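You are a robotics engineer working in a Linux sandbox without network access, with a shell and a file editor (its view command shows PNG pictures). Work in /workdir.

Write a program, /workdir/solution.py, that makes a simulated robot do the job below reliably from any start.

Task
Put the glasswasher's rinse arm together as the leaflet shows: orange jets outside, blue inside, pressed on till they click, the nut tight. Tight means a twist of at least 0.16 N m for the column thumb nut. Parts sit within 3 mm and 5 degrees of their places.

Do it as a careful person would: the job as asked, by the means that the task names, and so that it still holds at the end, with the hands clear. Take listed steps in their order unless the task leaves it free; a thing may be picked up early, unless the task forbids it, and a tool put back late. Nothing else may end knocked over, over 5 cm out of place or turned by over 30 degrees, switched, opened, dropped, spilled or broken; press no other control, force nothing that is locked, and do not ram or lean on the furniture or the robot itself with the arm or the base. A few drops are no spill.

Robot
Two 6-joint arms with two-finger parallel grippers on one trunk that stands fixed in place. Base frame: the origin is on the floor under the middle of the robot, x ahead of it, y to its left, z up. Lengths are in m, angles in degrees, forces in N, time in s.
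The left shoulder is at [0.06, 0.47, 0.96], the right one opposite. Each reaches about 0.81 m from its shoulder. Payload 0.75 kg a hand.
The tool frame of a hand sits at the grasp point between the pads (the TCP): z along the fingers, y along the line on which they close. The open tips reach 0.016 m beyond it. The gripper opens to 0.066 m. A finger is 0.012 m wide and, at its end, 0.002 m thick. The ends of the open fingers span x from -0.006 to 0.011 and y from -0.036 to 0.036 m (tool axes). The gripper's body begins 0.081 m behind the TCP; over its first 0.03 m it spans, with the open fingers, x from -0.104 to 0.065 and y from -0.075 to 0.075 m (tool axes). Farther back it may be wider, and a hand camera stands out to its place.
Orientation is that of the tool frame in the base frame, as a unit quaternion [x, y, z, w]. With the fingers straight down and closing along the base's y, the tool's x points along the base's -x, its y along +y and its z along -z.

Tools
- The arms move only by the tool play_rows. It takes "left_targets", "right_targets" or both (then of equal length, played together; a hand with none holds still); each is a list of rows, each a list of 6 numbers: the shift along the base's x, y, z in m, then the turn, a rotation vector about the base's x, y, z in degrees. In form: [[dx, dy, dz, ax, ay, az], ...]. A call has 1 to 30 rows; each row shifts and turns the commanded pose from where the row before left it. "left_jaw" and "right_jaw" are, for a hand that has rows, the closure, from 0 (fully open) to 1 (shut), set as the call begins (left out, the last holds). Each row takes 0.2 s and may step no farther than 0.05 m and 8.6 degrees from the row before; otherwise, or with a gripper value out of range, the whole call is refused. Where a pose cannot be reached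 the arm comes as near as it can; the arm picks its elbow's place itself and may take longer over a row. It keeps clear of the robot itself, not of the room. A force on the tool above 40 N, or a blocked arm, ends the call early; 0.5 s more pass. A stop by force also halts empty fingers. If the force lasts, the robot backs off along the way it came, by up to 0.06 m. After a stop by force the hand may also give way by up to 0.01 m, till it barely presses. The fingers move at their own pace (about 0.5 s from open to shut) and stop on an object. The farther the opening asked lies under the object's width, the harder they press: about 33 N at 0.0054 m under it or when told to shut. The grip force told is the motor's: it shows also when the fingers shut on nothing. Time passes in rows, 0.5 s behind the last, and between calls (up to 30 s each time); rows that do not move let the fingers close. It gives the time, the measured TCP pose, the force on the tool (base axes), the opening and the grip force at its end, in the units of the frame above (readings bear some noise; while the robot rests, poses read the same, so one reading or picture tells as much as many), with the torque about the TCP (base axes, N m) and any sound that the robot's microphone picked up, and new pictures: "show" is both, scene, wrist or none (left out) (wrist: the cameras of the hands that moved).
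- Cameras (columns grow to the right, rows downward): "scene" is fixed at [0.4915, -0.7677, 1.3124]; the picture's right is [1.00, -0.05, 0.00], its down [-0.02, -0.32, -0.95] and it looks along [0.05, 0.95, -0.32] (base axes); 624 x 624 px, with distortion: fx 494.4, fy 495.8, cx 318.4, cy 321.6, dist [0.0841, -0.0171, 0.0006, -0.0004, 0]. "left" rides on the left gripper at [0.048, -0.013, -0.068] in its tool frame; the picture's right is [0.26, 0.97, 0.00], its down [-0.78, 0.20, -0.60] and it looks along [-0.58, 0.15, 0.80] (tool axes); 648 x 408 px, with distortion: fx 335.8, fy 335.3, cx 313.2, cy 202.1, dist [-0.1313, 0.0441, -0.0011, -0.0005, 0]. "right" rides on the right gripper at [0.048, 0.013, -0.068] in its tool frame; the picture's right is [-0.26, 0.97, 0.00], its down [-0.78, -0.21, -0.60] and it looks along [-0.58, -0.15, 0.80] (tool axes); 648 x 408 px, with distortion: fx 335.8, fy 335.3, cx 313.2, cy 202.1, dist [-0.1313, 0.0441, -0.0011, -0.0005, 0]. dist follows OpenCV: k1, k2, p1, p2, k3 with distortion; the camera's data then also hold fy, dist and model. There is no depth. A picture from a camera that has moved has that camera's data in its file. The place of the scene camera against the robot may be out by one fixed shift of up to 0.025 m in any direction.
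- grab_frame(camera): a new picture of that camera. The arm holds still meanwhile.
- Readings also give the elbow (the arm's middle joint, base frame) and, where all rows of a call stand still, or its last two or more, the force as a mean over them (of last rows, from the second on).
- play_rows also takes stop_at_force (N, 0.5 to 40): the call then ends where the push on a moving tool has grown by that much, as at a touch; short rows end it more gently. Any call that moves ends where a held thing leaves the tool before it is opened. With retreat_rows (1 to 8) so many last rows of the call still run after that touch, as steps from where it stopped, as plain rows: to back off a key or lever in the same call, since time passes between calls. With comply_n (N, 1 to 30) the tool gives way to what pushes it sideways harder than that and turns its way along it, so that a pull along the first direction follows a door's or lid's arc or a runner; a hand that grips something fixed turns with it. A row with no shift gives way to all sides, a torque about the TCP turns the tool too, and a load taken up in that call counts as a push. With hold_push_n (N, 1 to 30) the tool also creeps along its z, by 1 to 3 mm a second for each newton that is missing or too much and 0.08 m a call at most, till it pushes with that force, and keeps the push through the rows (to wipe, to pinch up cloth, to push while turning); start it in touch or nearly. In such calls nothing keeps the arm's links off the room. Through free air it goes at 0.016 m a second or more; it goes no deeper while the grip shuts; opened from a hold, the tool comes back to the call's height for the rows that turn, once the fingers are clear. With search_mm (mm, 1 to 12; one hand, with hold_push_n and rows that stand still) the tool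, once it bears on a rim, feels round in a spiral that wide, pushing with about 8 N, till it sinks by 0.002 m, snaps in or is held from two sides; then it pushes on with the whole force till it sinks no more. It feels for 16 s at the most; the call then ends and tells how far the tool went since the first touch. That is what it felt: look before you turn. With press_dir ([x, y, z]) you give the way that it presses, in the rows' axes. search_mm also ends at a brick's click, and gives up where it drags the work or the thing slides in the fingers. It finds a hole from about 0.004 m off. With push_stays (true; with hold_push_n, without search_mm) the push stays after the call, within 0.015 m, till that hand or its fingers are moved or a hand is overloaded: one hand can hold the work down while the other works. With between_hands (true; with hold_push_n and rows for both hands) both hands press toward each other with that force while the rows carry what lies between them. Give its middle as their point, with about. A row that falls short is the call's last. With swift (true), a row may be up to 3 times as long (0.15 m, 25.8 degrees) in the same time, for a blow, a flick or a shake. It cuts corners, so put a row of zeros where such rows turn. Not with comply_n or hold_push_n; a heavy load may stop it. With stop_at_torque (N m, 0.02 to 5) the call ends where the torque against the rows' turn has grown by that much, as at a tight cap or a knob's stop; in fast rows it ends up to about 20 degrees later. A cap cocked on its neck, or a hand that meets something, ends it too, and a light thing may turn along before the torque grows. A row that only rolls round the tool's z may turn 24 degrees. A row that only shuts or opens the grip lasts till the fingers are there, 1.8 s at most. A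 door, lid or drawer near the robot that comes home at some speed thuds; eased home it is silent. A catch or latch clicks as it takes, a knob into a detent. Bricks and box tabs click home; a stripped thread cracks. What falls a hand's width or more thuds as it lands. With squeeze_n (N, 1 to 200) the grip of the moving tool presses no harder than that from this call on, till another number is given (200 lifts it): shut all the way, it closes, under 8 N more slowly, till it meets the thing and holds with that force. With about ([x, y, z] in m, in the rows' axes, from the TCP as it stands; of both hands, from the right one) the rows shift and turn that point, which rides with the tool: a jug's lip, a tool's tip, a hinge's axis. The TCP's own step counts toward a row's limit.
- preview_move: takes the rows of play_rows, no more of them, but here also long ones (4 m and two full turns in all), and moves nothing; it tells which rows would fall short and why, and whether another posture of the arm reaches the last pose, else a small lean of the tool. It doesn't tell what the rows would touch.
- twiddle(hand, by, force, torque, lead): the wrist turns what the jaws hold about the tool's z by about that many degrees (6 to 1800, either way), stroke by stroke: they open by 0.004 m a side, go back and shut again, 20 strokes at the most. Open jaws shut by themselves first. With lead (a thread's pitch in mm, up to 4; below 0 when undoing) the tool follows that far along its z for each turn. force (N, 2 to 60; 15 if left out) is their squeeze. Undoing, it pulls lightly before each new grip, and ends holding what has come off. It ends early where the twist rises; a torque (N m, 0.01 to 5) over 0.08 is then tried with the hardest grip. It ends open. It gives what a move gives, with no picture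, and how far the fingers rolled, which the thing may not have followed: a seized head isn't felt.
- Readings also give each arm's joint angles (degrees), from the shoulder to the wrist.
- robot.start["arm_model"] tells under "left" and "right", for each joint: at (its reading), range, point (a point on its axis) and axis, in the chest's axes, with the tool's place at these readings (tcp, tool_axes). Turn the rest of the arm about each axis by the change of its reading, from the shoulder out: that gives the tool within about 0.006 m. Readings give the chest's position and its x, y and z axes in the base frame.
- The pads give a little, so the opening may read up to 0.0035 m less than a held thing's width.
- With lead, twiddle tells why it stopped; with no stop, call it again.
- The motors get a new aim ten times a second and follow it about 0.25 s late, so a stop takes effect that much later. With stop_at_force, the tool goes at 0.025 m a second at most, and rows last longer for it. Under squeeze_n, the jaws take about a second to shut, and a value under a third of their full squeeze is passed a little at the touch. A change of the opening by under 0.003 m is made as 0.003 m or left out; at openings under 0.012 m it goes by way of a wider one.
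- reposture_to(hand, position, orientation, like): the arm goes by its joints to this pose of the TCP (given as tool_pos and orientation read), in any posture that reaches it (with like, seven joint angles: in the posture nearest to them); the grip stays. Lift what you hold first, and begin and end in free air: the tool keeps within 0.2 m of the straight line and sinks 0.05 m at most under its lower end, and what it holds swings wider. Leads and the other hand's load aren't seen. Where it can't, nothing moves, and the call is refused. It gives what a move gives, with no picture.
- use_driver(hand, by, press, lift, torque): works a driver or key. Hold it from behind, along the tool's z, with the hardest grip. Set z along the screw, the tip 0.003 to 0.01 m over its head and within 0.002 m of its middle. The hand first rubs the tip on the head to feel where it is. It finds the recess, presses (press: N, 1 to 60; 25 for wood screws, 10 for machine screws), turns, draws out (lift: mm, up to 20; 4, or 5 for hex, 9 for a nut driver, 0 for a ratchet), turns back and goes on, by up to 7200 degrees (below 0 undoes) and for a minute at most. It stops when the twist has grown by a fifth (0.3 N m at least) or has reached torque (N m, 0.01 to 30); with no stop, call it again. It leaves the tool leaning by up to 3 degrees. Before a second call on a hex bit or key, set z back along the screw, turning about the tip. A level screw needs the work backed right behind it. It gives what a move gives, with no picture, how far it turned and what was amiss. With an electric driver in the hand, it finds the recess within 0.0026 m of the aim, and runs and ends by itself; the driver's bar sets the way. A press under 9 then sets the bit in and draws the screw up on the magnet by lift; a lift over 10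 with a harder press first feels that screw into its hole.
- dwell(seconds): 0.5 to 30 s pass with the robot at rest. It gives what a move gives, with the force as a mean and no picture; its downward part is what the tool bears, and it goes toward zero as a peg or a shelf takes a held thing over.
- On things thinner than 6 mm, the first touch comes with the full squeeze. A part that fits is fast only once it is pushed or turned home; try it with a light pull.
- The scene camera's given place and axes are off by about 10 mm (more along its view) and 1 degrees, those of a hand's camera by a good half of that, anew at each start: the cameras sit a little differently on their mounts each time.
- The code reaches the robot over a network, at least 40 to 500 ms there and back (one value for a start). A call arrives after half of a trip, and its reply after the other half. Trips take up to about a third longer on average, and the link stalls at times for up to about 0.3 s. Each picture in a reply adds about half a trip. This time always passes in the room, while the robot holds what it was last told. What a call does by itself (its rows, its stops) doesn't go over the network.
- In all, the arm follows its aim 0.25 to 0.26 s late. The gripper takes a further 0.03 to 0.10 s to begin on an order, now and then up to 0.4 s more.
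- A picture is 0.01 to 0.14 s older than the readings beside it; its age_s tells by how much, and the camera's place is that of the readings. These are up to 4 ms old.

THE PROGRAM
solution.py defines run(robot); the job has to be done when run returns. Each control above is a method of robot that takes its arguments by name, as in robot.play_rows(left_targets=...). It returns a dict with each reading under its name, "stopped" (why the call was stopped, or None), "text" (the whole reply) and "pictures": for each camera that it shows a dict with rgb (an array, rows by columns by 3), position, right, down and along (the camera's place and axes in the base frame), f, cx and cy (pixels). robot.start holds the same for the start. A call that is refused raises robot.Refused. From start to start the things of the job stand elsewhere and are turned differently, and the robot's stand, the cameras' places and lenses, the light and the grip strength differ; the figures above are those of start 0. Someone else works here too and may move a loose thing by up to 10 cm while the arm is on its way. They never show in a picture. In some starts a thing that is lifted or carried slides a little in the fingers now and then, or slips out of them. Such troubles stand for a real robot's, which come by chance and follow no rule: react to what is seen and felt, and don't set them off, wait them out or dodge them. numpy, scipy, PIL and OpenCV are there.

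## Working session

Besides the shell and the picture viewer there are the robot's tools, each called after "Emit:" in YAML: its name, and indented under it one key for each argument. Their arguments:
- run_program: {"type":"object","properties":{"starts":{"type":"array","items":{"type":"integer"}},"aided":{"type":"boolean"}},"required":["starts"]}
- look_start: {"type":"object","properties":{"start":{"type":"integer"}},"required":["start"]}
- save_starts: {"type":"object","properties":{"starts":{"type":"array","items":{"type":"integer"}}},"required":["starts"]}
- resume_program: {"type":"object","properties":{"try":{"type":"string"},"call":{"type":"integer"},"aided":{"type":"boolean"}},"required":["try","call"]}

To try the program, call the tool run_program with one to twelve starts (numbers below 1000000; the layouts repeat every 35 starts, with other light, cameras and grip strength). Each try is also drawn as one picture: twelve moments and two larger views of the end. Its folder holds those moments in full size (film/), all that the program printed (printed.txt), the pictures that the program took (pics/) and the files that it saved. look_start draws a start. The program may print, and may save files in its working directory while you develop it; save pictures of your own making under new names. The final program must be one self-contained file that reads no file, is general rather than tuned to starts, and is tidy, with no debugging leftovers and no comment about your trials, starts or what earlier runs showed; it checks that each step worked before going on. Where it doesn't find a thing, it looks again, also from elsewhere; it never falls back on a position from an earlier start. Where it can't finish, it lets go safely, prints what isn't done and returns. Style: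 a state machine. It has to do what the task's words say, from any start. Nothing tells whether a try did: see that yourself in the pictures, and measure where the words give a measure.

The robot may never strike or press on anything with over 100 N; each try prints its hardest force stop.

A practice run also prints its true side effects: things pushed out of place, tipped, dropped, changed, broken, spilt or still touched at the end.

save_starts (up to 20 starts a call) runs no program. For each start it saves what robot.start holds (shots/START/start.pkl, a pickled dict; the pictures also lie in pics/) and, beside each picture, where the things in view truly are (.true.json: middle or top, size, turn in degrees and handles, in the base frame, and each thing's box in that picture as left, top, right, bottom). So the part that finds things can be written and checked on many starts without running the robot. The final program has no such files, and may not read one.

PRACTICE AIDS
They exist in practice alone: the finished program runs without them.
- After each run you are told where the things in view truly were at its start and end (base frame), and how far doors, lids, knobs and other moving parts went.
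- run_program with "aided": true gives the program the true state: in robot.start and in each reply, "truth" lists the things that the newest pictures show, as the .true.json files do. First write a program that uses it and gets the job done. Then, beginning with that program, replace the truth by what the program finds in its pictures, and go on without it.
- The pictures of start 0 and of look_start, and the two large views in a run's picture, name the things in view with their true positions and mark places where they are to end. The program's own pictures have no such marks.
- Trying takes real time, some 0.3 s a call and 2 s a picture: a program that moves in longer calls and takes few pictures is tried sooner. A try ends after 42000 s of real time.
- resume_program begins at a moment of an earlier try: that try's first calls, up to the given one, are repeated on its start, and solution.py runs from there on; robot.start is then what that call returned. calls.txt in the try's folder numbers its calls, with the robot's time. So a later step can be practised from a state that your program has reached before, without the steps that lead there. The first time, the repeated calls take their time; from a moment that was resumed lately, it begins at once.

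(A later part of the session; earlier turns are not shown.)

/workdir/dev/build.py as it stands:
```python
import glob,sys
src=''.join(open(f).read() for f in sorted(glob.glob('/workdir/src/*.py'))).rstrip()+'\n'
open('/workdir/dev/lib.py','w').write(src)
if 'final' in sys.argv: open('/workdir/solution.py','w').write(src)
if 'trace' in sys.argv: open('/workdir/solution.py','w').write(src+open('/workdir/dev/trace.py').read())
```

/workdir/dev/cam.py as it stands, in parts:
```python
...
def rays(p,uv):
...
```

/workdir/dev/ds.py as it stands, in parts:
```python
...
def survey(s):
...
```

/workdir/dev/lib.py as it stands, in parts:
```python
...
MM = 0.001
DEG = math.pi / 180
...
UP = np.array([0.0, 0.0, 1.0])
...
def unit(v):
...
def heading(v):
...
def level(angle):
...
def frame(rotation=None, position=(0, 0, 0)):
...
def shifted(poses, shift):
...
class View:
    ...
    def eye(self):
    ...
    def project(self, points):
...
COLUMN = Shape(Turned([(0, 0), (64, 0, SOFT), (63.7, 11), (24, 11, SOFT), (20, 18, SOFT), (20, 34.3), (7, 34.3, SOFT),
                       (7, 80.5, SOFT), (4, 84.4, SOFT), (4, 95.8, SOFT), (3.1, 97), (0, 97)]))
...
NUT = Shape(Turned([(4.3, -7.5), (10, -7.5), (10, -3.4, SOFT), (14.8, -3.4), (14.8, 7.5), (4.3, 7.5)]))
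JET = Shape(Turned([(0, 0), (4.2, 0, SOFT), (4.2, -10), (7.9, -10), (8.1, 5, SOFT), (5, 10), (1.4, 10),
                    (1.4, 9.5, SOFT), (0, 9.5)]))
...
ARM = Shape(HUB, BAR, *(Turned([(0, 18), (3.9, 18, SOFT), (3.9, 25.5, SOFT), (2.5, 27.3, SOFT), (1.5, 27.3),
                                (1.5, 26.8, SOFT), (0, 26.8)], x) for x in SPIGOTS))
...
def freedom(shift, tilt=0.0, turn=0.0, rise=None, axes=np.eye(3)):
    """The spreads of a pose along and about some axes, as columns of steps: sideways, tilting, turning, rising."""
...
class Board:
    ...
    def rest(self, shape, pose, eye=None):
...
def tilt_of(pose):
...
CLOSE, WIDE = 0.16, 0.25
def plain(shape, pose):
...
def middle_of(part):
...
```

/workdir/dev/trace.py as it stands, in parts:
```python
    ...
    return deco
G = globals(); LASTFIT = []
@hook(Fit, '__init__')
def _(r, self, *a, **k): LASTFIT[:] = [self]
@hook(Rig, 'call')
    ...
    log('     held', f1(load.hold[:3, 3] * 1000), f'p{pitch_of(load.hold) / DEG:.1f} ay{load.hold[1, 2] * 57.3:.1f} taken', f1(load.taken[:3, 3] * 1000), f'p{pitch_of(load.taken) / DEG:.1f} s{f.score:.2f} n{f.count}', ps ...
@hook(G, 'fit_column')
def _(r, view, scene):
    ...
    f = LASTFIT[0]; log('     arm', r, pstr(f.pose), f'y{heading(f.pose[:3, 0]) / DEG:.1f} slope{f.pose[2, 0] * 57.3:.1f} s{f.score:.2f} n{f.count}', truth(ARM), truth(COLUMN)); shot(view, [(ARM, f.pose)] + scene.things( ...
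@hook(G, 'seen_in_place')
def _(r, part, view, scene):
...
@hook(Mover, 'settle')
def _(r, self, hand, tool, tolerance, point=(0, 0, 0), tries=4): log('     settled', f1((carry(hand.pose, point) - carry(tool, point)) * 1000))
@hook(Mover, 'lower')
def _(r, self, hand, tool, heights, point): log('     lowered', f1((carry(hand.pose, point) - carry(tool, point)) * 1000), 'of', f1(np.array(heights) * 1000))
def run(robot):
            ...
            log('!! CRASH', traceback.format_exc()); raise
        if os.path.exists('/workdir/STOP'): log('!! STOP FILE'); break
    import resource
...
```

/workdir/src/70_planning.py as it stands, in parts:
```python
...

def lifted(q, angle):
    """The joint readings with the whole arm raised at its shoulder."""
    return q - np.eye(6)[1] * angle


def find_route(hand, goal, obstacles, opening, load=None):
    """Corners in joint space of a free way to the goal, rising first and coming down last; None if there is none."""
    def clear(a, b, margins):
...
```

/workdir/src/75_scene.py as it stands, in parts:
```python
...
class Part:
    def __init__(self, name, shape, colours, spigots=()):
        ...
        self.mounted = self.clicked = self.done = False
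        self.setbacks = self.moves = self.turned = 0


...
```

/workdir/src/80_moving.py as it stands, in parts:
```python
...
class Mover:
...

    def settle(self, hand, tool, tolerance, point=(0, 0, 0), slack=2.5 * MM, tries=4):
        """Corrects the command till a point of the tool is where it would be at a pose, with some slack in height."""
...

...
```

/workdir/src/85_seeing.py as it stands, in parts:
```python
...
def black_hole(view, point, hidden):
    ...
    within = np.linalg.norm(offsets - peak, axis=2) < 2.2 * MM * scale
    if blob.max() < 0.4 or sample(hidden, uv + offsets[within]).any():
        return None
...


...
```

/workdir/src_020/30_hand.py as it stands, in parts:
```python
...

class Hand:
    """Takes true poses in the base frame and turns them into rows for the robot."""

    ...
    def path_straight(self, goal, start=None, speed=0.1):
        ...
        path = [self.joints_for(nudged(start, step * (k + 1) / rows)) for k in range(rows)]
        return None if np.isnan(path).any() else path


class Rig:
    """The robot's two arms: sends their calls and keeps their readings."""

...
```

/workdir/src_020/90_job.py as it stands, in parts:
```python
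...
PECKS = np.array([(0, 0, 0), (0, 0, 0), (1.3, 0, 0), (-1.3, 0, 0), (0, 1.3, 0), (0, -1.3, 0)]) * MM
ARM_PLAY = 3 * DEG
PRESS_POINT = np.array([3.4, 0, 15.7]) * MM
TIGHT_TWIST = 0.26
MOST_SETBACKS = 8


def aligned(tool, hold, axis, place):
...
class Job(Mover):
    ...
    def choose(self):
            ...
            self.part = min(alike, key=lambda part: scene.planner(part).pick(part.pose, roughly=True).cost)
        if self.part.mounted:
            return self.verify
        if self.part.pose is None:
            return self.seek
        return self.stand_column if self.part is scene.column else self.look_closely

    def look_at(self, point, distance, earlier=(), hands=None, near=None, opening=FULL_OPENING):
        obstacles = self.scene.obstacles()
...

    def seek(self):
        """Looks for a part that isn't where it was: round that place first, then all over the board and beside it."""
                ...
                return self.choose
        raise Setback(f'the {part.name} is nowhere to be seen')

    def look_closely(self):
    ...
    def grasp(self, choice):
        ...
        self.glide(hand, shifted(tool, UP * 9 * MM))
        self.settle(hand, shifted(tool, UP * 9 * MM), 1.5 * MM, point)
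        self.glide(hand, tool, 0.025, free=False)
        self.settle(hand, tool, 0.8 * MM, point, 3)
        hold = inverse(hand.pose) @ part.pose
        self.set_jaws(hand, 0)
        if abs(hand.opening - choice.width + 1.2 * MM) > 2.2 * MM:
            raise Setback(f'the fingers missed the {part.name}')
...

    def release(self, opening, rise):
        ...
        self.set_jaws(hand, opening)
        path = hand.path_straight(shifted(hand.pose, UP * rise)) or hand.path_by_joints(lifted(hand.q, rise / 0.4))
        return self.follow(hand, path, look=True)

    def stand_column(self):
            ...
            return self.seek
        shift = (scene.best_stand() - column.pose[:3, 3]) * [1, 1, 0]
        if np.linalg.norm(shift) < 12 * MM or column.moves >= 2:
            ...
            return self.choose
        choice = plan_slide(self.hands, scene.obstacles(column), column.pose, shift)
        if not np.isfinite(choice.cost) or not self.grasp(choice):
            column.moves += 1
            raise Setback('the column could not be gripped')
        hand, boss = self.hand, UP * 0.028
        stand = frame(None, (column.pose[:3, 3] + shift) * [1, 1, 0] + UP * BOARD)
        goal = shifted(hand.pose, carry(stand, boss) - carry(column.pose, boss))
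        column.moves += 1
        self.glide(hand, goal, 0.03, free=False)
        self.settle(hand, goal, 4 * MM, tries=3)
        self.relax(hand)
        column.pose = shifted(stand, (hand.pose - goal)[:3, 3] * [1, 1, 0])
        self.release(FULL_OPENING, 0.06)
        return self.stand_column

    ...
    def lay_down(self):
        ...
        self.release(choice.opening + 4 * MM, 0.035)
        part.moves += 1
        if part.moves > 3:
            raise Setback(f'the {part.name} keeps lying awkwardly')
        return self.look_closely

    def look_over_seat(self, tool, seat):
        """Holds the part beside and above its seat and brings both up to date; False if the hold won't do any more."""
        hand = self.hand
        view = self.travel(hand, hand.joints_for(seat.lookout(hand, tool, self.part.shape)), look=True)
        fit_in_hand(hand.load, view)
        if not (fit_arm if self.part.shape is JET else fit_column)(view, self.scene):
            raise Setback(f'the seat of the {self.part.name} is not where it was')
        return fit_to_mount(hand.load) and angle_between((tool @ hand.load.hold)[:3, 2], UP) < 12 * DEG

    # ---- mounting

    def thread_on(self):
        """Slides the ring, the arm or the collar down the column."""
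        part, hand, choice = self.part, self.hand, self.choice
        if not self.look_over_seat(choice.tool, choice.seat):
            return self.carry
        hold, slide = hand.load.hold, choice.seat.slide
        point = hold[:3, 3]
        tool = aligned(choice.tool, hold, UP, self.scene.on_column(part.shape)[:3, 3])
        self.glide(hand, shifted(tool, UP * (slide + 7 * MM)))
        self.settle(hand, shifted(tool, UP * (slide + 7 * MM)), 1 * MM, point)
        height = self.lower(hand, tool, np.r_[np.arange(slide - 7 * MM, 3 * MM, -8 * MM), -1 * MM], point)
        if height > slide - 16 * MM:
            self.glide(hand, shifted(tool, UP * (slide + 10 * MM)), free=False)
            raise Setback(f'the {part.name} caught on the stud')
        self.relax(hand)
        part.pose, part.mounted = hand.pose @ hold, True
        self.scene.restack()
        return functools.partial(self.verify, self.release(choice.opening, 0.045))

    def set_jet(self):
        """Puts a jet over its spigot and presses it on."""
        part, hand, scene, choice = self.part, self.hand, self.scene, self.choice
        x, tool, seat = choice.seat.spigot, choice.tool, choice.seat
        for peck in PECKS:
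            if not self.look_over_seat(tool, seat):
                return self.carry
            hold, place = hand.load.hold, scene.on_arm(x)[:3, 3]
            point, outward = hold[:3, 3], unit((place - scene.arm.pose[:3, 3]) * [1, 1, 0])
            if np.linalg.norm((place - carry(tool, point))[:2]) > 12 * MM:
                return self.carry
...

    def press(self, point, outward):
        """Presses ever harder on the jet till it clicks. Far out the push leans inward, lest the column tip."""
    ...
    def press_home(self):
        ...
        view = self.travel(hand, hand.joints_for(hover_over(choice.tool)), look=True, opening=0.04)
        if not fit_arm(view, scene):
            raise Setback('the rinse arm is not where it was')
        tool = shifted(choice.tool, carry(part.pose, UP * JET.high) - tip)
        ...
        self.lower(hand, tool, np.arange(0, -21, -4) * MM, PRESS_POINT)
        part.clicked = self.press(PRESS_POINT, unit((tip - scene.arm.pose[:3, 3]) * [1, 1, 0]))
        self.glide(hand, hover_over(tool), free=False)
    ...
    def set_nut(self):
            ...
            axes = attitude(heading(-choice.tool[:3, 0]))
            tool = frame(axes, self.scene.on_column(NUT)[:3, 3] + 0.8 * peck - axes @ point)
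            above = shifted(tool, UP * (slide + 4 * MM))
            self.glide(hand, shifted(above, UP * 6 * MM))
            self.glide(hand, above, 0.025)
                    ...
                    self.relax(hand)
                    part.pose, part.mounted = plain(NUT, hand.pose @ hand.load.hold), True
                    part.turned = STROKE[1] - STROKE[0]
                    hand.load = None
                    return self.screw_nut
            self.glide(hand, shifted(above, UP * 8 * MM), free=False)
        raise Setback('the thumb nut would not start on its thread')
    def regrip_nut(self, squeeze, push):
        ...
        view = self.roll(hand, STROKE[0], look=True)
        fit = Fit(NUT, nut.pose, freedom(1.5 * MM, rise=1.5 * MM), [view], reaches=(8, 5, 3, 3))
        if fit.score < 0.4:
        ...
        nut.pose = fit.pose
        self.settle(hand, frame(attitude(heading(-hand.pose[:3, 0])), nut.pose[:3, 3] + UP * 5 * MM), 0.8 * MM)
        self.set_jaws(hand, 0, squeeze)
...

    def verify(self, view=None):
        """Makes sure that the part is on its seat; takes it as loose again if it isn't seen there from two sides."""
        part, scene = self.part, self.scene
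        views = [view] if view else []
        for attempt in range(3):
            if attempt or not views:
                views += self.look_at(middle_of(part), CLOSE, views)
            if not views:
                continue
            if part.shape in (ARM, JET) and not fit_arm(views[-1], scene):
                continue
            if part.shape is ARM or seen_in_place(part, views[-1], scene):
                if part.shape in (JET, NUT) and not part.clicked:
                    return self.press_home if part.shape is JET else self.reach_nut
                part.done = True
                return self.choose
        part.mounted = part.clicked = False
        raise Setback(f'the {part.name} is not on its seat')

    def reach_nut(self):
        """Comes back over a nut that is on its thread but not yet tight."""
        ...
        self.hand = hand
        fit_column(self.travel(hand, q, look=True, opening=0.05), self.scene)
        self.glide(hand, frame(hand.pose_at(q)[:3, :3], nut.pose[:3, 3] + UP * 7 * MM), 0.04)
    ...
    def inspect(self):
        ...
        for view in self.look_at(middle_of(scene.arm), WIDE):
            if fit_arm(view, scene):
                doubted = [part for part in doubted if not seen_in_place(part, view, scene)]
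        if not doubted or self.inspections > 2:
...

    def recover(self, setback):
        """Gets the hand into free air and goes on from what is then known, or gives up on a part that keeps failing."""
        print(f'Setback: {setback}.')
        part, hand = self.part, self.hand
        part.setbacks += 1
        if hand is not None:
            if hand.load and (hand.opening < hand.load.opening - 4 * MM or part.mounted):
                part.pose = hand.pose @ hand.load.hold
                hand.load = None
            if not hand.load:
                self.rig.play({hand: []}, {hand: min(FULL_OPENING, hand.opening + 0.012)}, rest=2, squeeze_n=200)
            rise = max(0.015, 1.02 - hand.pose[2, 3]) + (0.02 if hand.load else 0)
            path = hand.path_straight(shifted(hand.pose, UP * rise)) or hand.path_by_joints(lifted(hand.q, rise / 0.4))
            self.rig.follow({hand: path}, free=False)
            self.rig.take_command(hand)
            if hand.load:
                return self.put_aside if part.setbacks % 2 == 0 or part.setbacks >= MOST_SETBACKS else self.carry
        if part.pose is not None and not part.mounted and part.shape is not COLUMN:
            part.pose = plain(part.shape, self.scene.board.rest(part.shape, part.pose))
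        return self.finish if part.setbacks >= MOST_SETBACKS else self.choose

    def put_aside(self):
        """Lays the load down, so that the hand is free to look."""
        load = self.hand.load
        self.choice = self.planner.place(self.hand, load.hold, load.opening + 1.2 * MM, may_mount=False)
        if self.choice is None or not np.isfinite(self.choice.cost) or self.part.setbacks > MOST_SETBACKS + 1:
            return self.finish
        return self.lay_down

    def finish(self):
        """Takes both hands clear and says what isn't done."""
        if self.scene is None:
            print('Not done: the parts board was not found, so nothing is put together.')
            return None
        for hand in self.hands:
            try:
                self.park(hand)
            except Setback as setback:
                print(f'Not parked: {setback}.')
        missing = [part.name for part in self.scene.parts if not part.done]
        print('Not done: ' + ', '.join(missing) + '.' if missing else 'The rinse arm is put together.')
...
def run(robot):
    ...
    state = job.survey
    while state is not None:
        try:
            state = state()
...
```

```bash
cd /workdir && python - <<'E'
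def sub(path, old, new):
    s=open(path).read()
    assert s.count(old)==1, (path, s.count(old), old[:60])
    open(path,'w').write(s.replace(old,new))
def between(path, a, b, new):
    s=open(path).read(); i=s.index(a); j=s.index(b,i) if b else len(s)
    open(path,'w').write(s[:i]+new+s[j:])
p='src/90_job.py'
sub(p,"ARM_PLAY = 3 * DEG\n","STIRS = (1.2 * MM, 2.2 * MM)\nARM_PLAY = 1.5 * DEG\n")
sub(p,"MOST_SETBACKS = 8\n","MOST_SETBACKS = 8\nMOST_STEPS = 500\n")
sub(p,'''        if self.part.mounted:
            return self.verify
        if self.part.pose is None:
            return self.seek
        return self.stand_column if self.part is scene.column else self.look_closely
''','''        if self.part.mounted:
            return self.verify
        if self.part.pose is None:
            return self.seek
        return self.stand_column if self.part is scene.column else self.look_closely
''')
between(p,"    def look_at(self","    def seek(self",'''    def look_at(self, point, distance, earlier=(), hands=None, near=None):
        """A view of a point by an empty hand, in a list; an empty list if there is no way to see it."""
        obstacles, eyes = self.scene.obstacles(), [view.eye for view in earlier]
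        empty = [hand for hand in self.hands if not hand.load]
        hand, q = look_pose(hands or empty, obstacles, point, distance, eyes, near)
        if hand is None:
            hand, q = look_pose(empty, obstacles, point, distance + 0.05, eyes)
        if hand is None:
            return []
        self.hand = hand
        return [self.travel(hand, q, look=True, opening=FULL_OPENING)]

''')
sub(p,'''        raise Setback(f'the {part.name} is nowhere to be seen')
''','''        part.setbacks += 2
        raise Setback(f'the {part.name} is nowhere to be seen')
''')
sub(p,"self.settle(hand, shifted(tool, UP * 9 * MM), 1.5 * MM, point)","self.settle(hand, shifted(tool, UP * 9 * MM), 1.5 * MM, point, 3 * MM)")
sub(p,"self.settle(hand, tool, 0.8 * MM, point, 3)","self.settle(hand, tool, 0.8 * MM, point, 1.6 * MM, 3)")
sub(p,"if abs(hand.opening - choice.width + 1.2 * MM) > 2.2 * MM:","if abs(hand.opening - choice.width + 1.2 * MM) > (9 if part.shape is COLUMN else 2.2) * MM:")
between(p,"        shift = (scene.best_stand()","        choice = plan_slide",'''        stand = scene.best_stand()
        shift = (stand - column.pose[:3, 3]) * [1, 1, 0]
        if np.linalg.norm(shift) < 12 * MM or column.moves >= 3:
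            column.pose = frame(None, column.pose[:3, 3])
            column.done = True
            return self.choose
        column.moves += 1
''')
between(p,"            column.moves += 1\n            raise Setback('the column could not","        self.release(FULL_OPENING, 0.06)",'''            raise Setback('the column could not be gripped')
        hand, boss = self.hand, UP * 0.028
        goal = shifted(hand.pose, stand + boss - carry(column.pose, boss))
        self.glide(hand, goal, 0.03, free=False)
        self.settle(hand, goal, 4 * MM, slack=4 * MM, tries=3)
        self.relax(hand)
        column.pose = frame(None, stand + (hand.pose - goal)[:3, 3] * [1, 1, 0])
''')
between(p,"    def look_over_seat(self","    def press(self",'''    def look_over_seat(self, tool, seat):
        """Holds the part beside and above its seat and brings both up to date.

        Returns the view, and the state to go on with if the part can't be mounted as planned.
        """
        part, hand, scene = self.part, self.hand, self.scene
        view = self.travel(hand, hand.joints_for(seat.lookout(hand, tool, part.shape)), look=True)
        fit_in_hand(hand.load, view)
        if not fit_assembly(view, scene):
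            return view, self.find_seat
        pose = tool @ hand.load.hold
        astray = np.linalg.norm((pose - scene.seat_of(part.shape, seat.spigot))[:2, 3])
        if astray < 15 * MM and fit_to_mount(hand.load) and tilt_of(pose) < 12 * DEG:
            return view, None
        return view, self.replan

    def replan(self):
        self.part.plans += 1
        if self.part.plans % 3 == 0:
            raise Setback(f'the {self.part.name} does not line up with its seat')
        self.planner = self.scene.planner(self.part)
        return self.carry

    def find_seat(self):
        """Looks for the column with the other hand, since it isn't seen where it was."""
        scene, holder, views = self.scene, self.hand, []
        bare = len(scene.stack()) == 1
        while not views or not (find_again(scene.column, views, scene) if bare else fit_assembly(views[-1], scene, 0.11)):
            view = self.look_at(middle_of(scene.column), WIDE, views) if len(views) < 3 else []
            if not view:
                raise Setback('the column is not where it was')
            views += view
        self.hand = holder
        if bare and np.linalg.norm((scene.best_stand() - scene.column.pose[:3, 3])[:2]) > 20 * MM:
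            scene.column.done, scene.column.moves = False, 0
            return self.put_aside
        return self.replan

    # ---- mounting

    def thread_on(self):
        """Slides the ring, the arm or the collar down the column."""
        part, hand, choice = self.part, self.hand, self.choice
        _, instead = self.look_over_seat(choice.tool, choice.seat)
        if instead:
            return instead
        hold, slide = hand.load.hold, choice.seat.slide
        point = hold[:3, 3]
        tool = aligned(choice.tool, hold, UP, self.scene.seat_of(part.shape)[:3, 3])
        self.glide(hand, shifted(tool, UP * (slide + 7 * MM)))
        self.settle(hand, shifted(tool, UP * (slide + 7 * MM)), 1 * MM, point, 3 * MM)
        heights = np.r_[np.arange(slide - 7 * MM, 3 * MM, -8 * MM), -1 * MM]
        if self.lower(hand, tool, heights, point, STIRS) > max(slide - 24 * MM, 4.5 * MM):
            self.glide(hand, shifted(tool, UP * (slide + 10 * MM)), free=False)
            raise Setback(f'the {part.name} caught on the stud')
        self.relax(hand)
        part.pose = hand.pose @ hold
        self.scene.mount(part)
        return functools.partial(self.verify, self.release(choice.opening, 0.045))

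    def set_jet(self):
        """Puts a jet over its spigot and presses it on."""
        part, hand, scene, choice = self.part, self.hand, self.scene, self.choice
        x, tool, seat = choice.seat.spigot, choice.tool, choice.seat
        for attempt, peck in enumerate(PECKS):
            view, instead = self.look_over_seat(tool, seat)
            if instead:
                return instead
            sighted = sight_spigot(view, scene, x)
            place = scene.seat_of(JET, x)[:3, 3] if sighted is None else sighted
            hold, outward = hand.load.hold, level(scene.yaw) * np.sign(x)
            point = hold[:3, 3]
            tool = aligned(tool, hold, UP + outward * ARM_PLAY, place + outward * 0.4 * MM + peck)
            if sighted is None and attempt == 0:
                continue
            above = shifted(tool, UP * (seat.slide + 6 * MM))
            self.glide(hand, shifted(above, UP * 6 * MM))
            self.glide(hand, above, 0.025)
            self.settle(hand, above, 0.6 * MM, point, 3 * MM)
            sunk = -abs(x) * ARM_PLAY
            heights = np.arange(seat.slide - 3 * MM, sunk - 8 * MM, -4 * MM)
            if self.lower(hand, tool, heights, point) < sunk + 5 * MM:
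                scene.mount(part, x)
                part.clicked = self.press(point, outward)
                return functools.partial(self.verify, self.release(choice.opening, 0.03))
            self.glide(hand, shifted(above, UP * 6 * MM), free=False)
        raise Setback(f'the {part.name} would not go over its spigot')

''')
sub(p,'''        if not fit_arm(view, scene):
            raise Setback('the rinse arm is not where it was')''','''        if not fit_assembly(view, scene):
            raise Setback('the rinse arm is not where it was')''')
sub(p,"self.press(PRESS_POINT, unit((tip - scene.arm.pose[:3, 3]) * [1, 1, 0]))","self.press(PRESS_POINT, level(scene.yaw) * np.sign(part.spigot))")
sub(p,'''            if not self.look_over_seat(choice.tool, choice.seat):
                return self.carry
            point, slide''','''            _, instead = self.look_over_seat(choice.tool, choice.seat)
            if instead:
                return instead
            point, slide''')
sub(p,"self.scene.on_column(NUT)[:3, 3] + 0.8 * peck","self.scene.seat_of(NUT)[:3, 3] + 0.8 * peck")
sub(p,"            above = shifted(tool, UP * (slide + 4 * MM))\n","            above = shifted(tool, UP * (slide + 5 * MM))\n")
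sub(p,'''                    part.pose, part.mounted = plain(NUT, hand.pose @ hand.load.hold), True
                    part.turned = STROKE[1] - STROKE[0]
''','''                    part.turned = STROKE[1] - STROKE[0]
                    self.scene.mount(part)
                    part.pose = plain(NUT, hand.pose @ hand.load.hold)
''')
sub(p,"freedom(1.5 * MM, rise=1.5 * MM), [view], reaches=(8, 5, 3, 3))","freedom(1.5 * MM, rise=0.7 * MM), [view], reaches=(8, 5, 3, 3))")
sub(p,"nut.pose[:3, 3] + UP * 5 * MM), 0.8 * MM)","nut.pose[:3, 3] + UP * 5 * MM), 0.8 * MM, slack=2 * MM)")
between(p,"    def verify(self","    def reach_nut",'''    def verify(self, view=None):
        """Makes sure that the part is on its seat; takes it as loose again if it isn't seen there from any side."""
        part, scene = self.part, self.scene
        views, located = [view] if view else [], False
        for attempt in range(4):
            if attempt or not views:
                views += self.look_at(middle_of(part), CLOSE + 0.02 * attempt, views)
            if not views or not fit_assembly(views[-1], scene):
                continue
            located = True
            if seen_in_place(part, views[-1], scene):
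                if part.shape in (JET, NUT) and not part.clicked:
                    return self.press_home if part.shape is JET else self.reach_nut
                part.done = True
                return self.choose
        if located or not part.clicked:
            part.mounted, part.clicked, part.turned = False, False, 0
        raise Setback(f'the {part.name} is not seen on its seat')

''')
sub(p,"fit_column(self.travel(hand, q, look=True, opening=0.05), self.scene)","fit_assembly(self.travel(hand, q, look=True, opening=0.05), self.scene)")
sub(p,"            if fit_arm(view, scene):\n","            if fit_assembly(view, scene):\n")
between(p,"    def recover(self",None,'''    def recover(self, setback):
        """Gets the hand into free air and goes on from what is then known, or gives up on a part that keeps failing."""
        print(f'Setback: {setback}.')
        part, hand, scene = self.part, self.hand, self.scene
        part.setbacks += 1
        holder = next((hand for hand in self.hands if hand.load), None)
        if holder and (part.mounted or holder.opening < holder.load.opening - 4 * MM):
            self.lose_load(holder)
            holder = None
        if hand is not None:
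            self.draw_off(hand)
        if holder:
            self.hand = holder
            return self.put_aside if part.setbacks % 2 == 0 or part.setbacks >= MOST_SETBACKS else self.carry
        if part.pose is not None and part not in scene.stack():
            part.pose = plain(part.shape, scene.board.rest(part.shape, part.pose))
        return self.finish if part.setbacks >= MOST_SETBACKS else self.choose

    def lose_load(self, hand):
        """Notes where the part left the hand. Right over a seat, it may well have landed on that."""
        part = self.part
        if not part.mounted:
            part.pose = hand.pose @ hand.load.hold
            for seat in self.scene.seats(part):
                if np.linalg.norm((seat.pose - part.pose)[:2, 3]) < 8 * MM:
                    self.scene.mount(part, seat.spigot)
        hand.load = None

    def put_aside(self):
        """Lays the load down, so that it can be taken anew."""
        load, scene = self.hand.load, self.scene
        self.planner = scene.planner(self.part, roughly=True)
        self.choice = self.planner.place(self.hand, load.hold, load.opening + 1.2 * MM, may_mount=False)
        if self.choice is None or not np.isfinite(self.choice.cost) or self.part.setbacks > MOST_SETBACKS + 1:
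            return self.finish
        return self.lay_down

    def finish(self):
        """Lets go of what is held, takes both hands clear and says what isn't done."""
        if self.scene is None:
            print('Not done: the parts board was not found, so nothing is put together.')
            return None
        for hand in self.hands:
            for move in (self.set_down, self.park):
                try:
                    move(hand)
                except Setback as setback:
                    print(f'While clearing off: {setback}.')
        missing = [part.name for part in self.scene.parts if not part.done]
        print('Not done: ' + ', '.join(missing) + '.' if missing else 'The rinse arm is put together.')
        return None


def run(robot):
    job = Job(robot)
    state = job.survey
    for _ in range(MOST_STEPS):
        try:
            state = state()
        except Setback as setback:
            state = functools.partial(job.recover, setback)
        if state is None:
            return
    job.finish()
''')
sub(p,'''        part.moves += 1
        if part.moves > 3:
            raise Setback(f'the {part.name} keeps lying awkwardly')
        return self.look_closely
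''','''        part.moves += 1
        if part.moves > 3:
            raise Setback(f'the {part.name} keeps lying awkwardly')
        return self.look_closely if self.scene.column.done else self.choose
''')
sub('src/75_scene.py',"self.setbacks = self.moves = self.turned = 0","self.setbacks = self.moves = self.plans = self.turned = 0")
p='src/80_moving.py'
sub(p,'''    def settle(self''','''    def draw_off(self, hand):
        """Takes a hand straight up from wherever it has stopped, opening it a little if it is empty."""
        if not hand.load:
            self.rig.play({hand: []}, {hand: min(FULL_OPENING, hand.opening + 0.012)}, rest=2, squeeze_n=200)
        rise = max(0.015, 1.02 - hand.pose[2, 3]) + (0.02 if hand.load else 0)
        self.rig.follow({hand: hand.path_up(rise)}, free=False)
        self.rig.take_command(hand)

    def set_down(self, hand):
        """Lowers what a hand holds till it rests on something, and lets go of it there."""
        if hand.load:
            try:
                self.lower(hand, hand.pose, np.arange(0, -0.3, -0.008), (0, 0, 0))
            finally:
                hand.load = None
                self.draw_off(hand)

    def settle(self''')
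sub('src/90_job.py','''        path = hand.path_straight(shifted(hand.pose, UP * rise)) or hand.path_by_joints(lifted(hand.q, rise / 0.4))
        return self.follow(hand, path, look=True)
''','''        return self.follow(hand, hand.path_up(rise), look=True)
''')
sub('src/70_planning.py','''def lifted(q, angle):
    """The joint readings with the whole arm raised at its shoulder."""
    return q - np.eye(6)[1] * angle


''','')
sub('src/30_hand.py','''class Hand:
''','''def lifted(q, angle):
    """The joint readings with the whole arm raised at its shoulder."""
    return q - np.eye(6)[1] * angle


class Hand:
''')
sub('src/30_hand.py','''        return None if np.isnan(path).any() else path
''','''        return None if np.isnan(path).any() else path

    def path_up(self, rise):
        return self.path_straight(shifted(self.pose, UP * rise)) or self.path_by_joints(lifted(self.q, rise / 0.4))
''')
# trace
p='dev/trace.py'
between(p,"@hook(G, 'fit_column')","@hook(G, 'seen_in_place')",'''@hook(G, 'fit_assembly')
def _(r, view, scene, radius=0):
    fs = [f for f in FITS if f.views[0] is view and f.shape not in NAMES][-3:]; f = max(fs, key=lambda f: f.score * f.count ** 0.3); FITS.clear()
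    log('     assembly', r, pstr(f.pose), f1(scene.column.pose[:3, 3] * 1000), f'y{heading(f.pose[:3, 0]) / DEG:.1f}', *[f's{g.score:.2f} n{g.count}' for g in fs], truth(COLUMN), truth(ARM) * scene.arm.mounted); shot(view, [(f.shape, f.pose)] + scene.things(*scene.stack()), f'asm {f.score:.2f}')
HOLES = []
@hook(G, 'black_hole')
def _(r, view, point, hidden): HOLES.append('-' if r is None else f1(r - view.project(point)))
@hook(G, 'sight_spigot')
def _(r, view, scene, x):
    log('     spigot', x, *HOLES, r is not None and f1(r * 1000) + ' d' + f1((r - scene.seat_of(JET, x)[:3, 3]) * 1000)); HOLES.clear()
@hook(Mover, 'stir')
def _(r, self, hand, tool, radius): log('     stirred', radius * 1000, f1((hand.pose - tool)[:3, 3] * 1000))
''')
sub(p,"def _(r, self, *a, **k): LASTFIT[:] = [self]","def _(r, self, *a, **k): LASTFIT[:] = [self]; FITS[:] = FITS[-5:] + [self]")
sub(p,"G = globals(); LASTFIT = []","G = globals(); LASTFIT = []; FITS = []")
sub(p,"point=(0, 0, 0), tries=4): log","point=(0, 0, 0), slack=0, tries=4): log")
sub(p,"def _(r, self, hand, tool, heights, point): log","def _(r, self, hand, tool, heights, point, stirs=()): log")
sub(p,"    while state is not None:\n","    for _ in range(MOST_STEPS):\n        if state is None: break\n")
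sub(p,"        if os.path.exists('/workdir/STOP')","        if job.rig.reply['clock'] > 1300: log('!! TOO LONG'); break\n        if os.path.exists('/workdir/STOP')")
E
python dev/build.py trace && python -m pyflakes dev/lib.py 2>/dev/null; python -c "
import sys; sys.path.insert(0,'dev'); import lib; print('ok')"; cat dev/tplan.py; cat dev/ds.py
```

```text
ok
from ds import *
def scene_of(st):
    d=pickle.load(open(f'/workdir/data/s{st}.pkl','rb')); f=open(d['run']+'/log.pkl','rb'); r=R(); r.start=pickle.load(f)[2]; rig=Rig(r); H=list(rig.hands.values())
    for h,e in zip(H,d['errors']): h.set_errors(e)
    b,found=pickle.load(open(f'/workdir/data/found{st}.pk','rb')); sc=Scene(H,Board(b)); sc.lay_ground(np.load(f'/workdir/data/clut{st}.npy').astype(np.float32))
    order=[0,2,1,4,5,6,7,3,8]
    for p,k in zip(sc.parts,order): p.pose=found[k][2]
    for h in H: h.q=h.joints_for(P([0.3,0.47*(1 if h.side=='left' else -1),1.157],0,0))
    return sc,H
def desc(c): return f"{c.hand.side[0].upper()}{pitch_of(c.hold)/DEG:.0f}{'e' if abs(c.hold[1,2])>.5 else ''}{'n' if c.opening-c.width<0.012 else ''}"
def simulate(st):
    sc,H=scene_of(st); o=[]; t0=time.time(); col=sc.column
    to=sc.best_stand(); d=np.linalg.norm((to-col.pose[:3,3])[:2]); o.append(f"drag {d*1000:.0f} in{-sc.board.beyond(to)*1000:.0f}"); col.pose=frame(None,to); nre=0; bad=0
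    for part in sc.parts[1:]:
        if part.shape not in (ARM,): part.pose=frame(lying(tilt_of(part.pose),heading(part.pose[:3,2])),part.pose[:3,3])
        s=part.name.split()[0 if part.shape is JET else -1][:4]+':'
        pl=sc.planner(part)
        for k in range(5):
            c=pl.pick(part.pose)
            if not np.isfinite(c.cost): s+='!!NOPICK'; bad+=1; break
            s+=desc(c)+(f'({c.cost:.0f})' if k==0 else ''); h=c.hand; q0=h.q
            g=h.joints_for(hover_over(c.tool))
            if find_route(h,g,sc.obstacles(),c.opening) is None: s+='!!noroute'
            h.q=g; hold=inverse(c.tool)@part.pose
            if pl.grips.flips and hold[2,2]>0: hold=hold@FLIP
            p=pl.place(h,hold,c.width,bool(pl.grips.mountable(hold,0.02)))
            if p is None or not np.isfinite(p.cost): s+='!!NOPLACE'; bad+=1; break
            g=h.joints_for(p.seat.lookout(h,p.tool,part.shape) if p.seat else hover_over(p.tool))
            if find_route(h,g,pl.obstacles,c.width,carry(hold,part.shape.skin[::9])) is None: s+='!!noroute2'
            part.pose=p.tool@hold; h.q=g
            if p.seat:
                part.mounted=True; part.spigot=p.seat.spigot
                if part.shape is ARM: s+=f'@{heading(part.pose[:3,0])/DEG%180:.0f}'
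                break
            s+=f'>[{part.pose[0,3]*100:.0f},{part.pose[1,3]*100:.0f}]'; nre+=1
        if not part.mounted:
            seat=sc.seats(part)[0] if part.shape is not ARM else Seat(sc.on_column(ARM),0); part.pose=seat.pose; part.mounted=True; part.spigot=seat.spigot
        o.append(s)
    print(st,f'{time.time()-t0:.0f}s re{nre}',' '.join(o),flush=True)
if __name__=='__main__':
    for st in map(int,sys.argv[1:]) if sys.argv[1:] else [s for s in starts() if s not in (38,73,108,143,178,46)]: simulate(st)
"""datasets: calibrated surveys"""
from ov import *
class R: pass
def raw(run,n=8):
    L=load(f'{run}/log.pkl'); r=R(); r.start=L[0][2]; rig=Rig(r); H=list(rig.hands.values()); V=[]
    for name,kw,rep,dt in L[1:]:
        if len(V)>=2*n: break
        if rep.get('pictures') and len(rep['pictures'])>=2:
            for h in H: h.read(rep); v=View(h,rep['pictures'][h.side]); v.truth=rep.get('truth'); V.append(v)
    return rig,H,V,L
def survey(s):
    d=pickle.load(open(f'/workdir/data/s{s}.pkl','rb')); rig,H,V,L=raw(d['run'])
    for h,e in zip(H,d['errors']): h.set_errors(e)
    for v in V: v.locate()
    return rig,H,V,L
def starts(): return sorted(int(f.split('/s')[-1][:-4]) for f in glob.glob('/workdir/data/s*.pkl'))
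def truth_of(V):
    T={}
    for v in V:
        for t in v.truth or []:
            J=T.setdefault(t['name'],[])
            if 'centre' in t: J[:]=[j for j in J if np.linalg.norm(np.subtract(j['centre'],t['centre']))>0.012]+[t]
    return T
if __name__=='__main__':
    for run in sys.argv[1:]:
        s=int(run.split('start')[-1])
        if os.path.exists(f'/workdir/data/s{s}.pkl'): continue
        try:
            if load(f'{run}/log.pkl')[0][2]['clock']>0: continue
            rig,H,V,L=raw(run)
            if len(V)<16: continue
            t=time.time(); o=calibrate(H,V); print(run,o,round(time.time()-t,1),flush=True)
            pickle.dump(dict(run=os.path.abspath(run),errors=[h.errors for h in H]),open(f'/workdir/data/s{s}.pkl','wb'))
        except Exception as e: print(run,'ERR',e)
```

```bash
cd /workdir/dev && cat > thole.py <<'E'
from ds import *
tiles=[]
for st in [2,4,7,9,10,13,14,16,20,22]:
    rig,H,V,L=survey(st); b,found=pickle.load(open(f'/workdir/data/found{st}.pk','rb')); arm=found[1][2]
    out=[]
    P3=[]
    for x in SPIGOTS:
        p=carry(arm,[x,0,ARM.high]); rays=[]
        for v in V:
            if np.linalg.norm(v.eye-p)>0.26 or unit(v.eye-p)[2]<0.65: continue
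            uv=black_hole(v,p,v.hidden)
            c=v.project(p)
            if v.inside(c,8) and sample(v.hidden,c[None])[0]==0 and len(tiles)<96:
                t=cv2.resize(cv2.getRectSubPix(v.rgb[:,:,::-1].copy(),(25,25),tuple(c)),(100,100),interpolation=cv2.INTER_CUBIC)
                if uv is not None: cv2.drawMarker(t,tuple(np.round((uv-c+12.5)*4-0.5).astype(int).tolist()),(0,255,0),0,6)
                tiles.append(t)
            if uv is not None: rays.append((v.eye,unit(v.local_rays(uv)[0]@v.camera[:3,:3].T)))
        if len(rays)>=3:
            A=sum(np.eye(3)-np.outer(d,d) for e,d in rays); B=sum((np.eye(3)-np.outer(d,d))@e for e,d in rays); X=np.linalg.solve(A,B)
            out.append(f'{len(rays)}:'+str(np.round(carry(inverse(arm),X)*1000,1))+f'z{X[2]*1000-912:.1f}')
    print(st,round(arm[2,3]*1000,1),*out)
while len(tiles)%16: tiles.append(np.zeros((100,100,3),np.uint8))
cv2.imwrite('/workdir/dev/m.png',np.vstack([np.hstack(tiles[i:i+16]) for i in range(0,len(tiles),16)]))
E
python thole.py
```

```text
2 911.5 3:[124.9  -0.5  27.5]z27.0
4 911.9
7 910.8
9 911.5
10 911.4
13 911.1
14 911.1
16 911.2
20 911.1
22 910.5
```

View /workdir/dev/m.png

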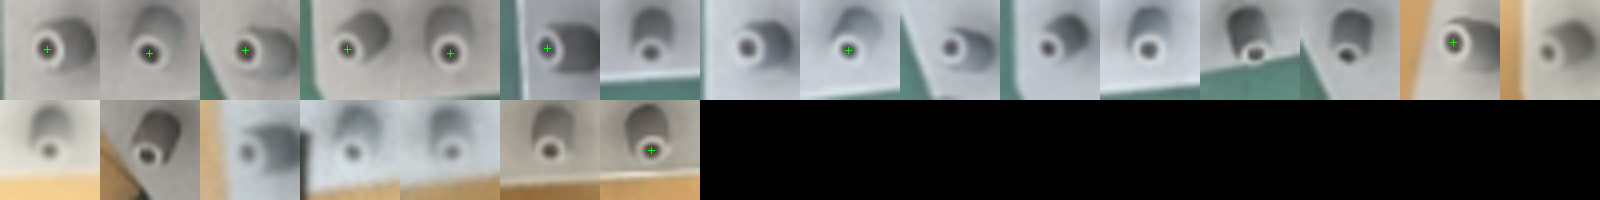

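```bash
cd /workdir && sed -i 's/if blob.max() < 0.4 or/if blob.max() < 0.2 or/' src/85_seeing.py && python dev/build.py trace && cd dev && sed -i 's/>0.26 or unit(v.eye-p)\[2\]<0.65/>0.3 or unit(v.eye-p)[2]<0.6/; s/len(rays)>=3/len(rays)>=2/; s/\[2,4,7,9,10,13,14,16,20,22\]/[2,4,7,9,10,13,14,16,20,22,23,24,25,28,30,31,33]/' thole.py && python thole.py
```

```text
2 911.5 2:[-75.4 -37.8  -9.1]z-9.6 4:[65.  -0.3 27.8]z27.3 4:[125.   -0.5  27.4]z26.9
4 911.9 4:[64.8 -0.7 27.1]z27.0 2:[124.8  -1.5  25.7]z25.6
7 910.8 3:[125.    0.6  28.1]z26.9
9 911.5 4:[64.8 -0.2 27.1]z26.6 4:[124.8  -0.1  27.2]z26.7
10 911.4 2:[-124.1   -0.8   27.8]z27.2 2:[-64.4  -0.5  28.1]z27.5 2:[123.8  -0.1  27.1]z26.4
13 911.1 2:[65.3  0.6 28.7]z27.9 3:[125.3   0.1  28.2]z27.3
14 911.1 4:[-124.3   -0.5   27.9]z27.0 2:[-64.6  -0.4  27.7]z26.7
16 911.2 3:[65.5 -0.5 27.4]z26.6
20 911.1 3:[65.1  0.1 27.8]z26.8 2:[125.1   1.   29. ]z28.1
22 910.5 3:[64.7 -0.3 27.2]z25.7
23 910.7 2:[-124.6    0.5   28.4]z27.1 4:[-65.    0.2  28.1]z26.8 3:[65.   0.4 28.2]z26.9 2:[124.7   0.4  28.4]z27.1
24 911.1 3:[-65.5  -0.1  28. ]z27.2 2:[65.  -0.5 27.1]z26.3 2:[125.5  -0.3  27.1]z26.3
25 911.7 2:[-124.5   -1.1   27.2]z26.9 2:[124.6  -0.3  27.7]z27.4
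28 911.7 4:[65.  -0.4 27.5]z27.2 3:[124.9  -0.5  27.2]z26.8
30 911.4 2:[-65.9  -2.2  25.5]z25.0 5:[64.4 -0.2 27.2]z26.7 3:[124.5   0.   27.4]z26.8
31 910.8 2:[-75.  -31.9  -6.2]z-7.4 4:[65.1  0.2 28.1]z26.9 3:[125.2   0.2  27.7]z26.6
33 911.7 2:[-65.8  -2.3  25.3]z25.0 5:[64.9 -0.1 27.4]z27.1 4:[125.    0.2  27.6]z27.2
```

View /workdir/dev/m.png

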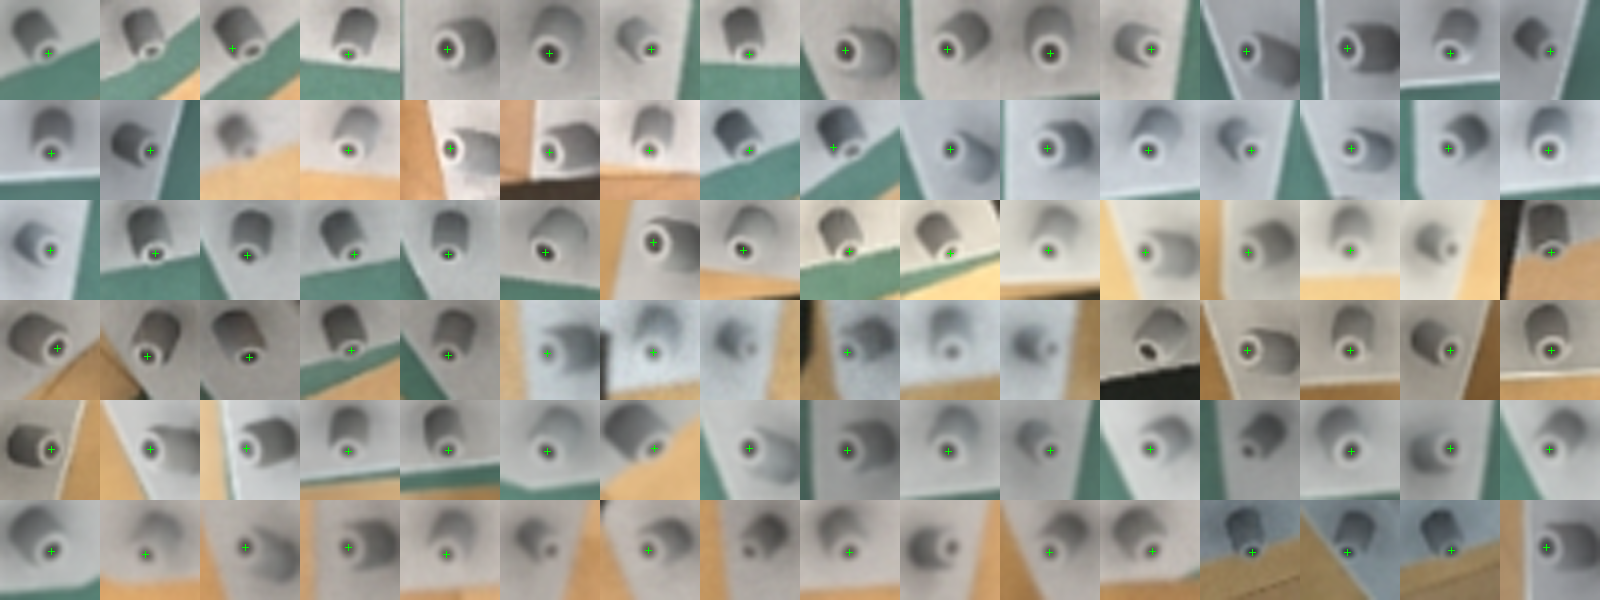

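```bash
cd /workdir/dev && cat > theat.py <<'E'
from ds import *
RS=np.arange(2,70,0.25)*MM; ZS=np.arange(-4,102,0.25)*MM
acc={k:np.zeros((len(ZS),len(RS))) for k in ('col','hub')}; cnt={k:np.zeros((len(ZS),len(RS))) for k in acc}
A=np.radians(np.arange(0,360,7.5))
for st in [2,4,7,10,13,16,20,22,25,28,30,31,33]:
    rig,H,V,L=survey(st); b,found=pickle.load(open(f'/workdir/data/found{st}.pk','rb'))
    for k,pose in (('col',found[0][2]),('hub',found[1][2])):
        c=np.r_[pose[:2,3],0.912]
        for v in V:
            if np.linalg.norm(v.eye-c)>0.33 or not v.inside(v.project(c+UP*.03),25): continue
            gx,gy=(cv2.Sobel(v.tones,cv2.CV_32F,*o,scale=1/128) for o in ((1,0),(0,1)))
            T=np.dstack([(gx*gx).sum(2),(gx*gy).sum(2),(gy*gy).sum(2)])*(v.hidden==0)[...,None]
            for a in A:
                o=level(a); P=c+RS[None,:,None]*o+ZS[:,None,None]*UP
                uv=v.project(P); t=unit(v.project(P+1e-4*level(a+math.pi/2))-uv); s=sample(T,uv)
                n=np.sqrt(np.maximum(s[...,0]*t[...,1]**2-2*s[...,1]*t[...,0]*t[...,1]+s[...,2]*t[...,0]**2,0))
                ok=v.inside(uv); acc[k]+=np.minimum(n,25)*ok; cnt[k]+=ok
ims=[]
for k in acc:
    m=acc[k]/np.maximum(cnt[k],1); d=m-cv2.GaussianBlur(m,(0,0),10)
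    pk=(d==cv2.dilate(d,np.ones((13,13))))&(d>0.25*d.max())
    print(k,[(round(RS[j]*1000,2),round(ZS[i]*1000,2),round(d[i,j],1)) for i,j in zip(*np.nonzero(pk))])
    ims.append(cv2.applyColorMap(np.clip(d/d.max()*200+55,0,255).astype(np.uint8)[::-1],cv2.COLORMAP_INFERNO))
cv2.imwrite('/workdir/dev/m.png',cv2.resize(np.hstack(ims),None,fx=2,fy=2))
E
time python theat.py | sed 's/np.float64//g'
```

```text
col [((63.25), (11.25), (6.8)), ((26.0), (14.0), (3.9)), ((61.75), (14.0), (6.5)), ((20.0), (34.5), (3.7)), ((7.25), (36.0), (3.2)), ((7.75), (49.5), (2.3)), ((7.5), (61.5), (2.6)), ((7.5), (65.75), (2.6)), ((7.5), (73.75), (2.5)), ((2.0), (76.5), (1.9)), ((7.0), (81.75), (1.9)), ((5.0), (85.25), (2.3)), ((4.5), (90.25), (2.2)), ((3.75), (95.25), (4.0))]
hub [((14.5), (17.75), (2.6)), ((2.0), (18.25), (4.9)), ((20.5), (26.0), (9.5)), ((8.0), (26.25), (9.5)), ((2.0), (32.5), (5.4)), ((13.75), (33.25), (2.5))]
real	1m41.080s
user	1m39.555s
sys	0m1.487s
```

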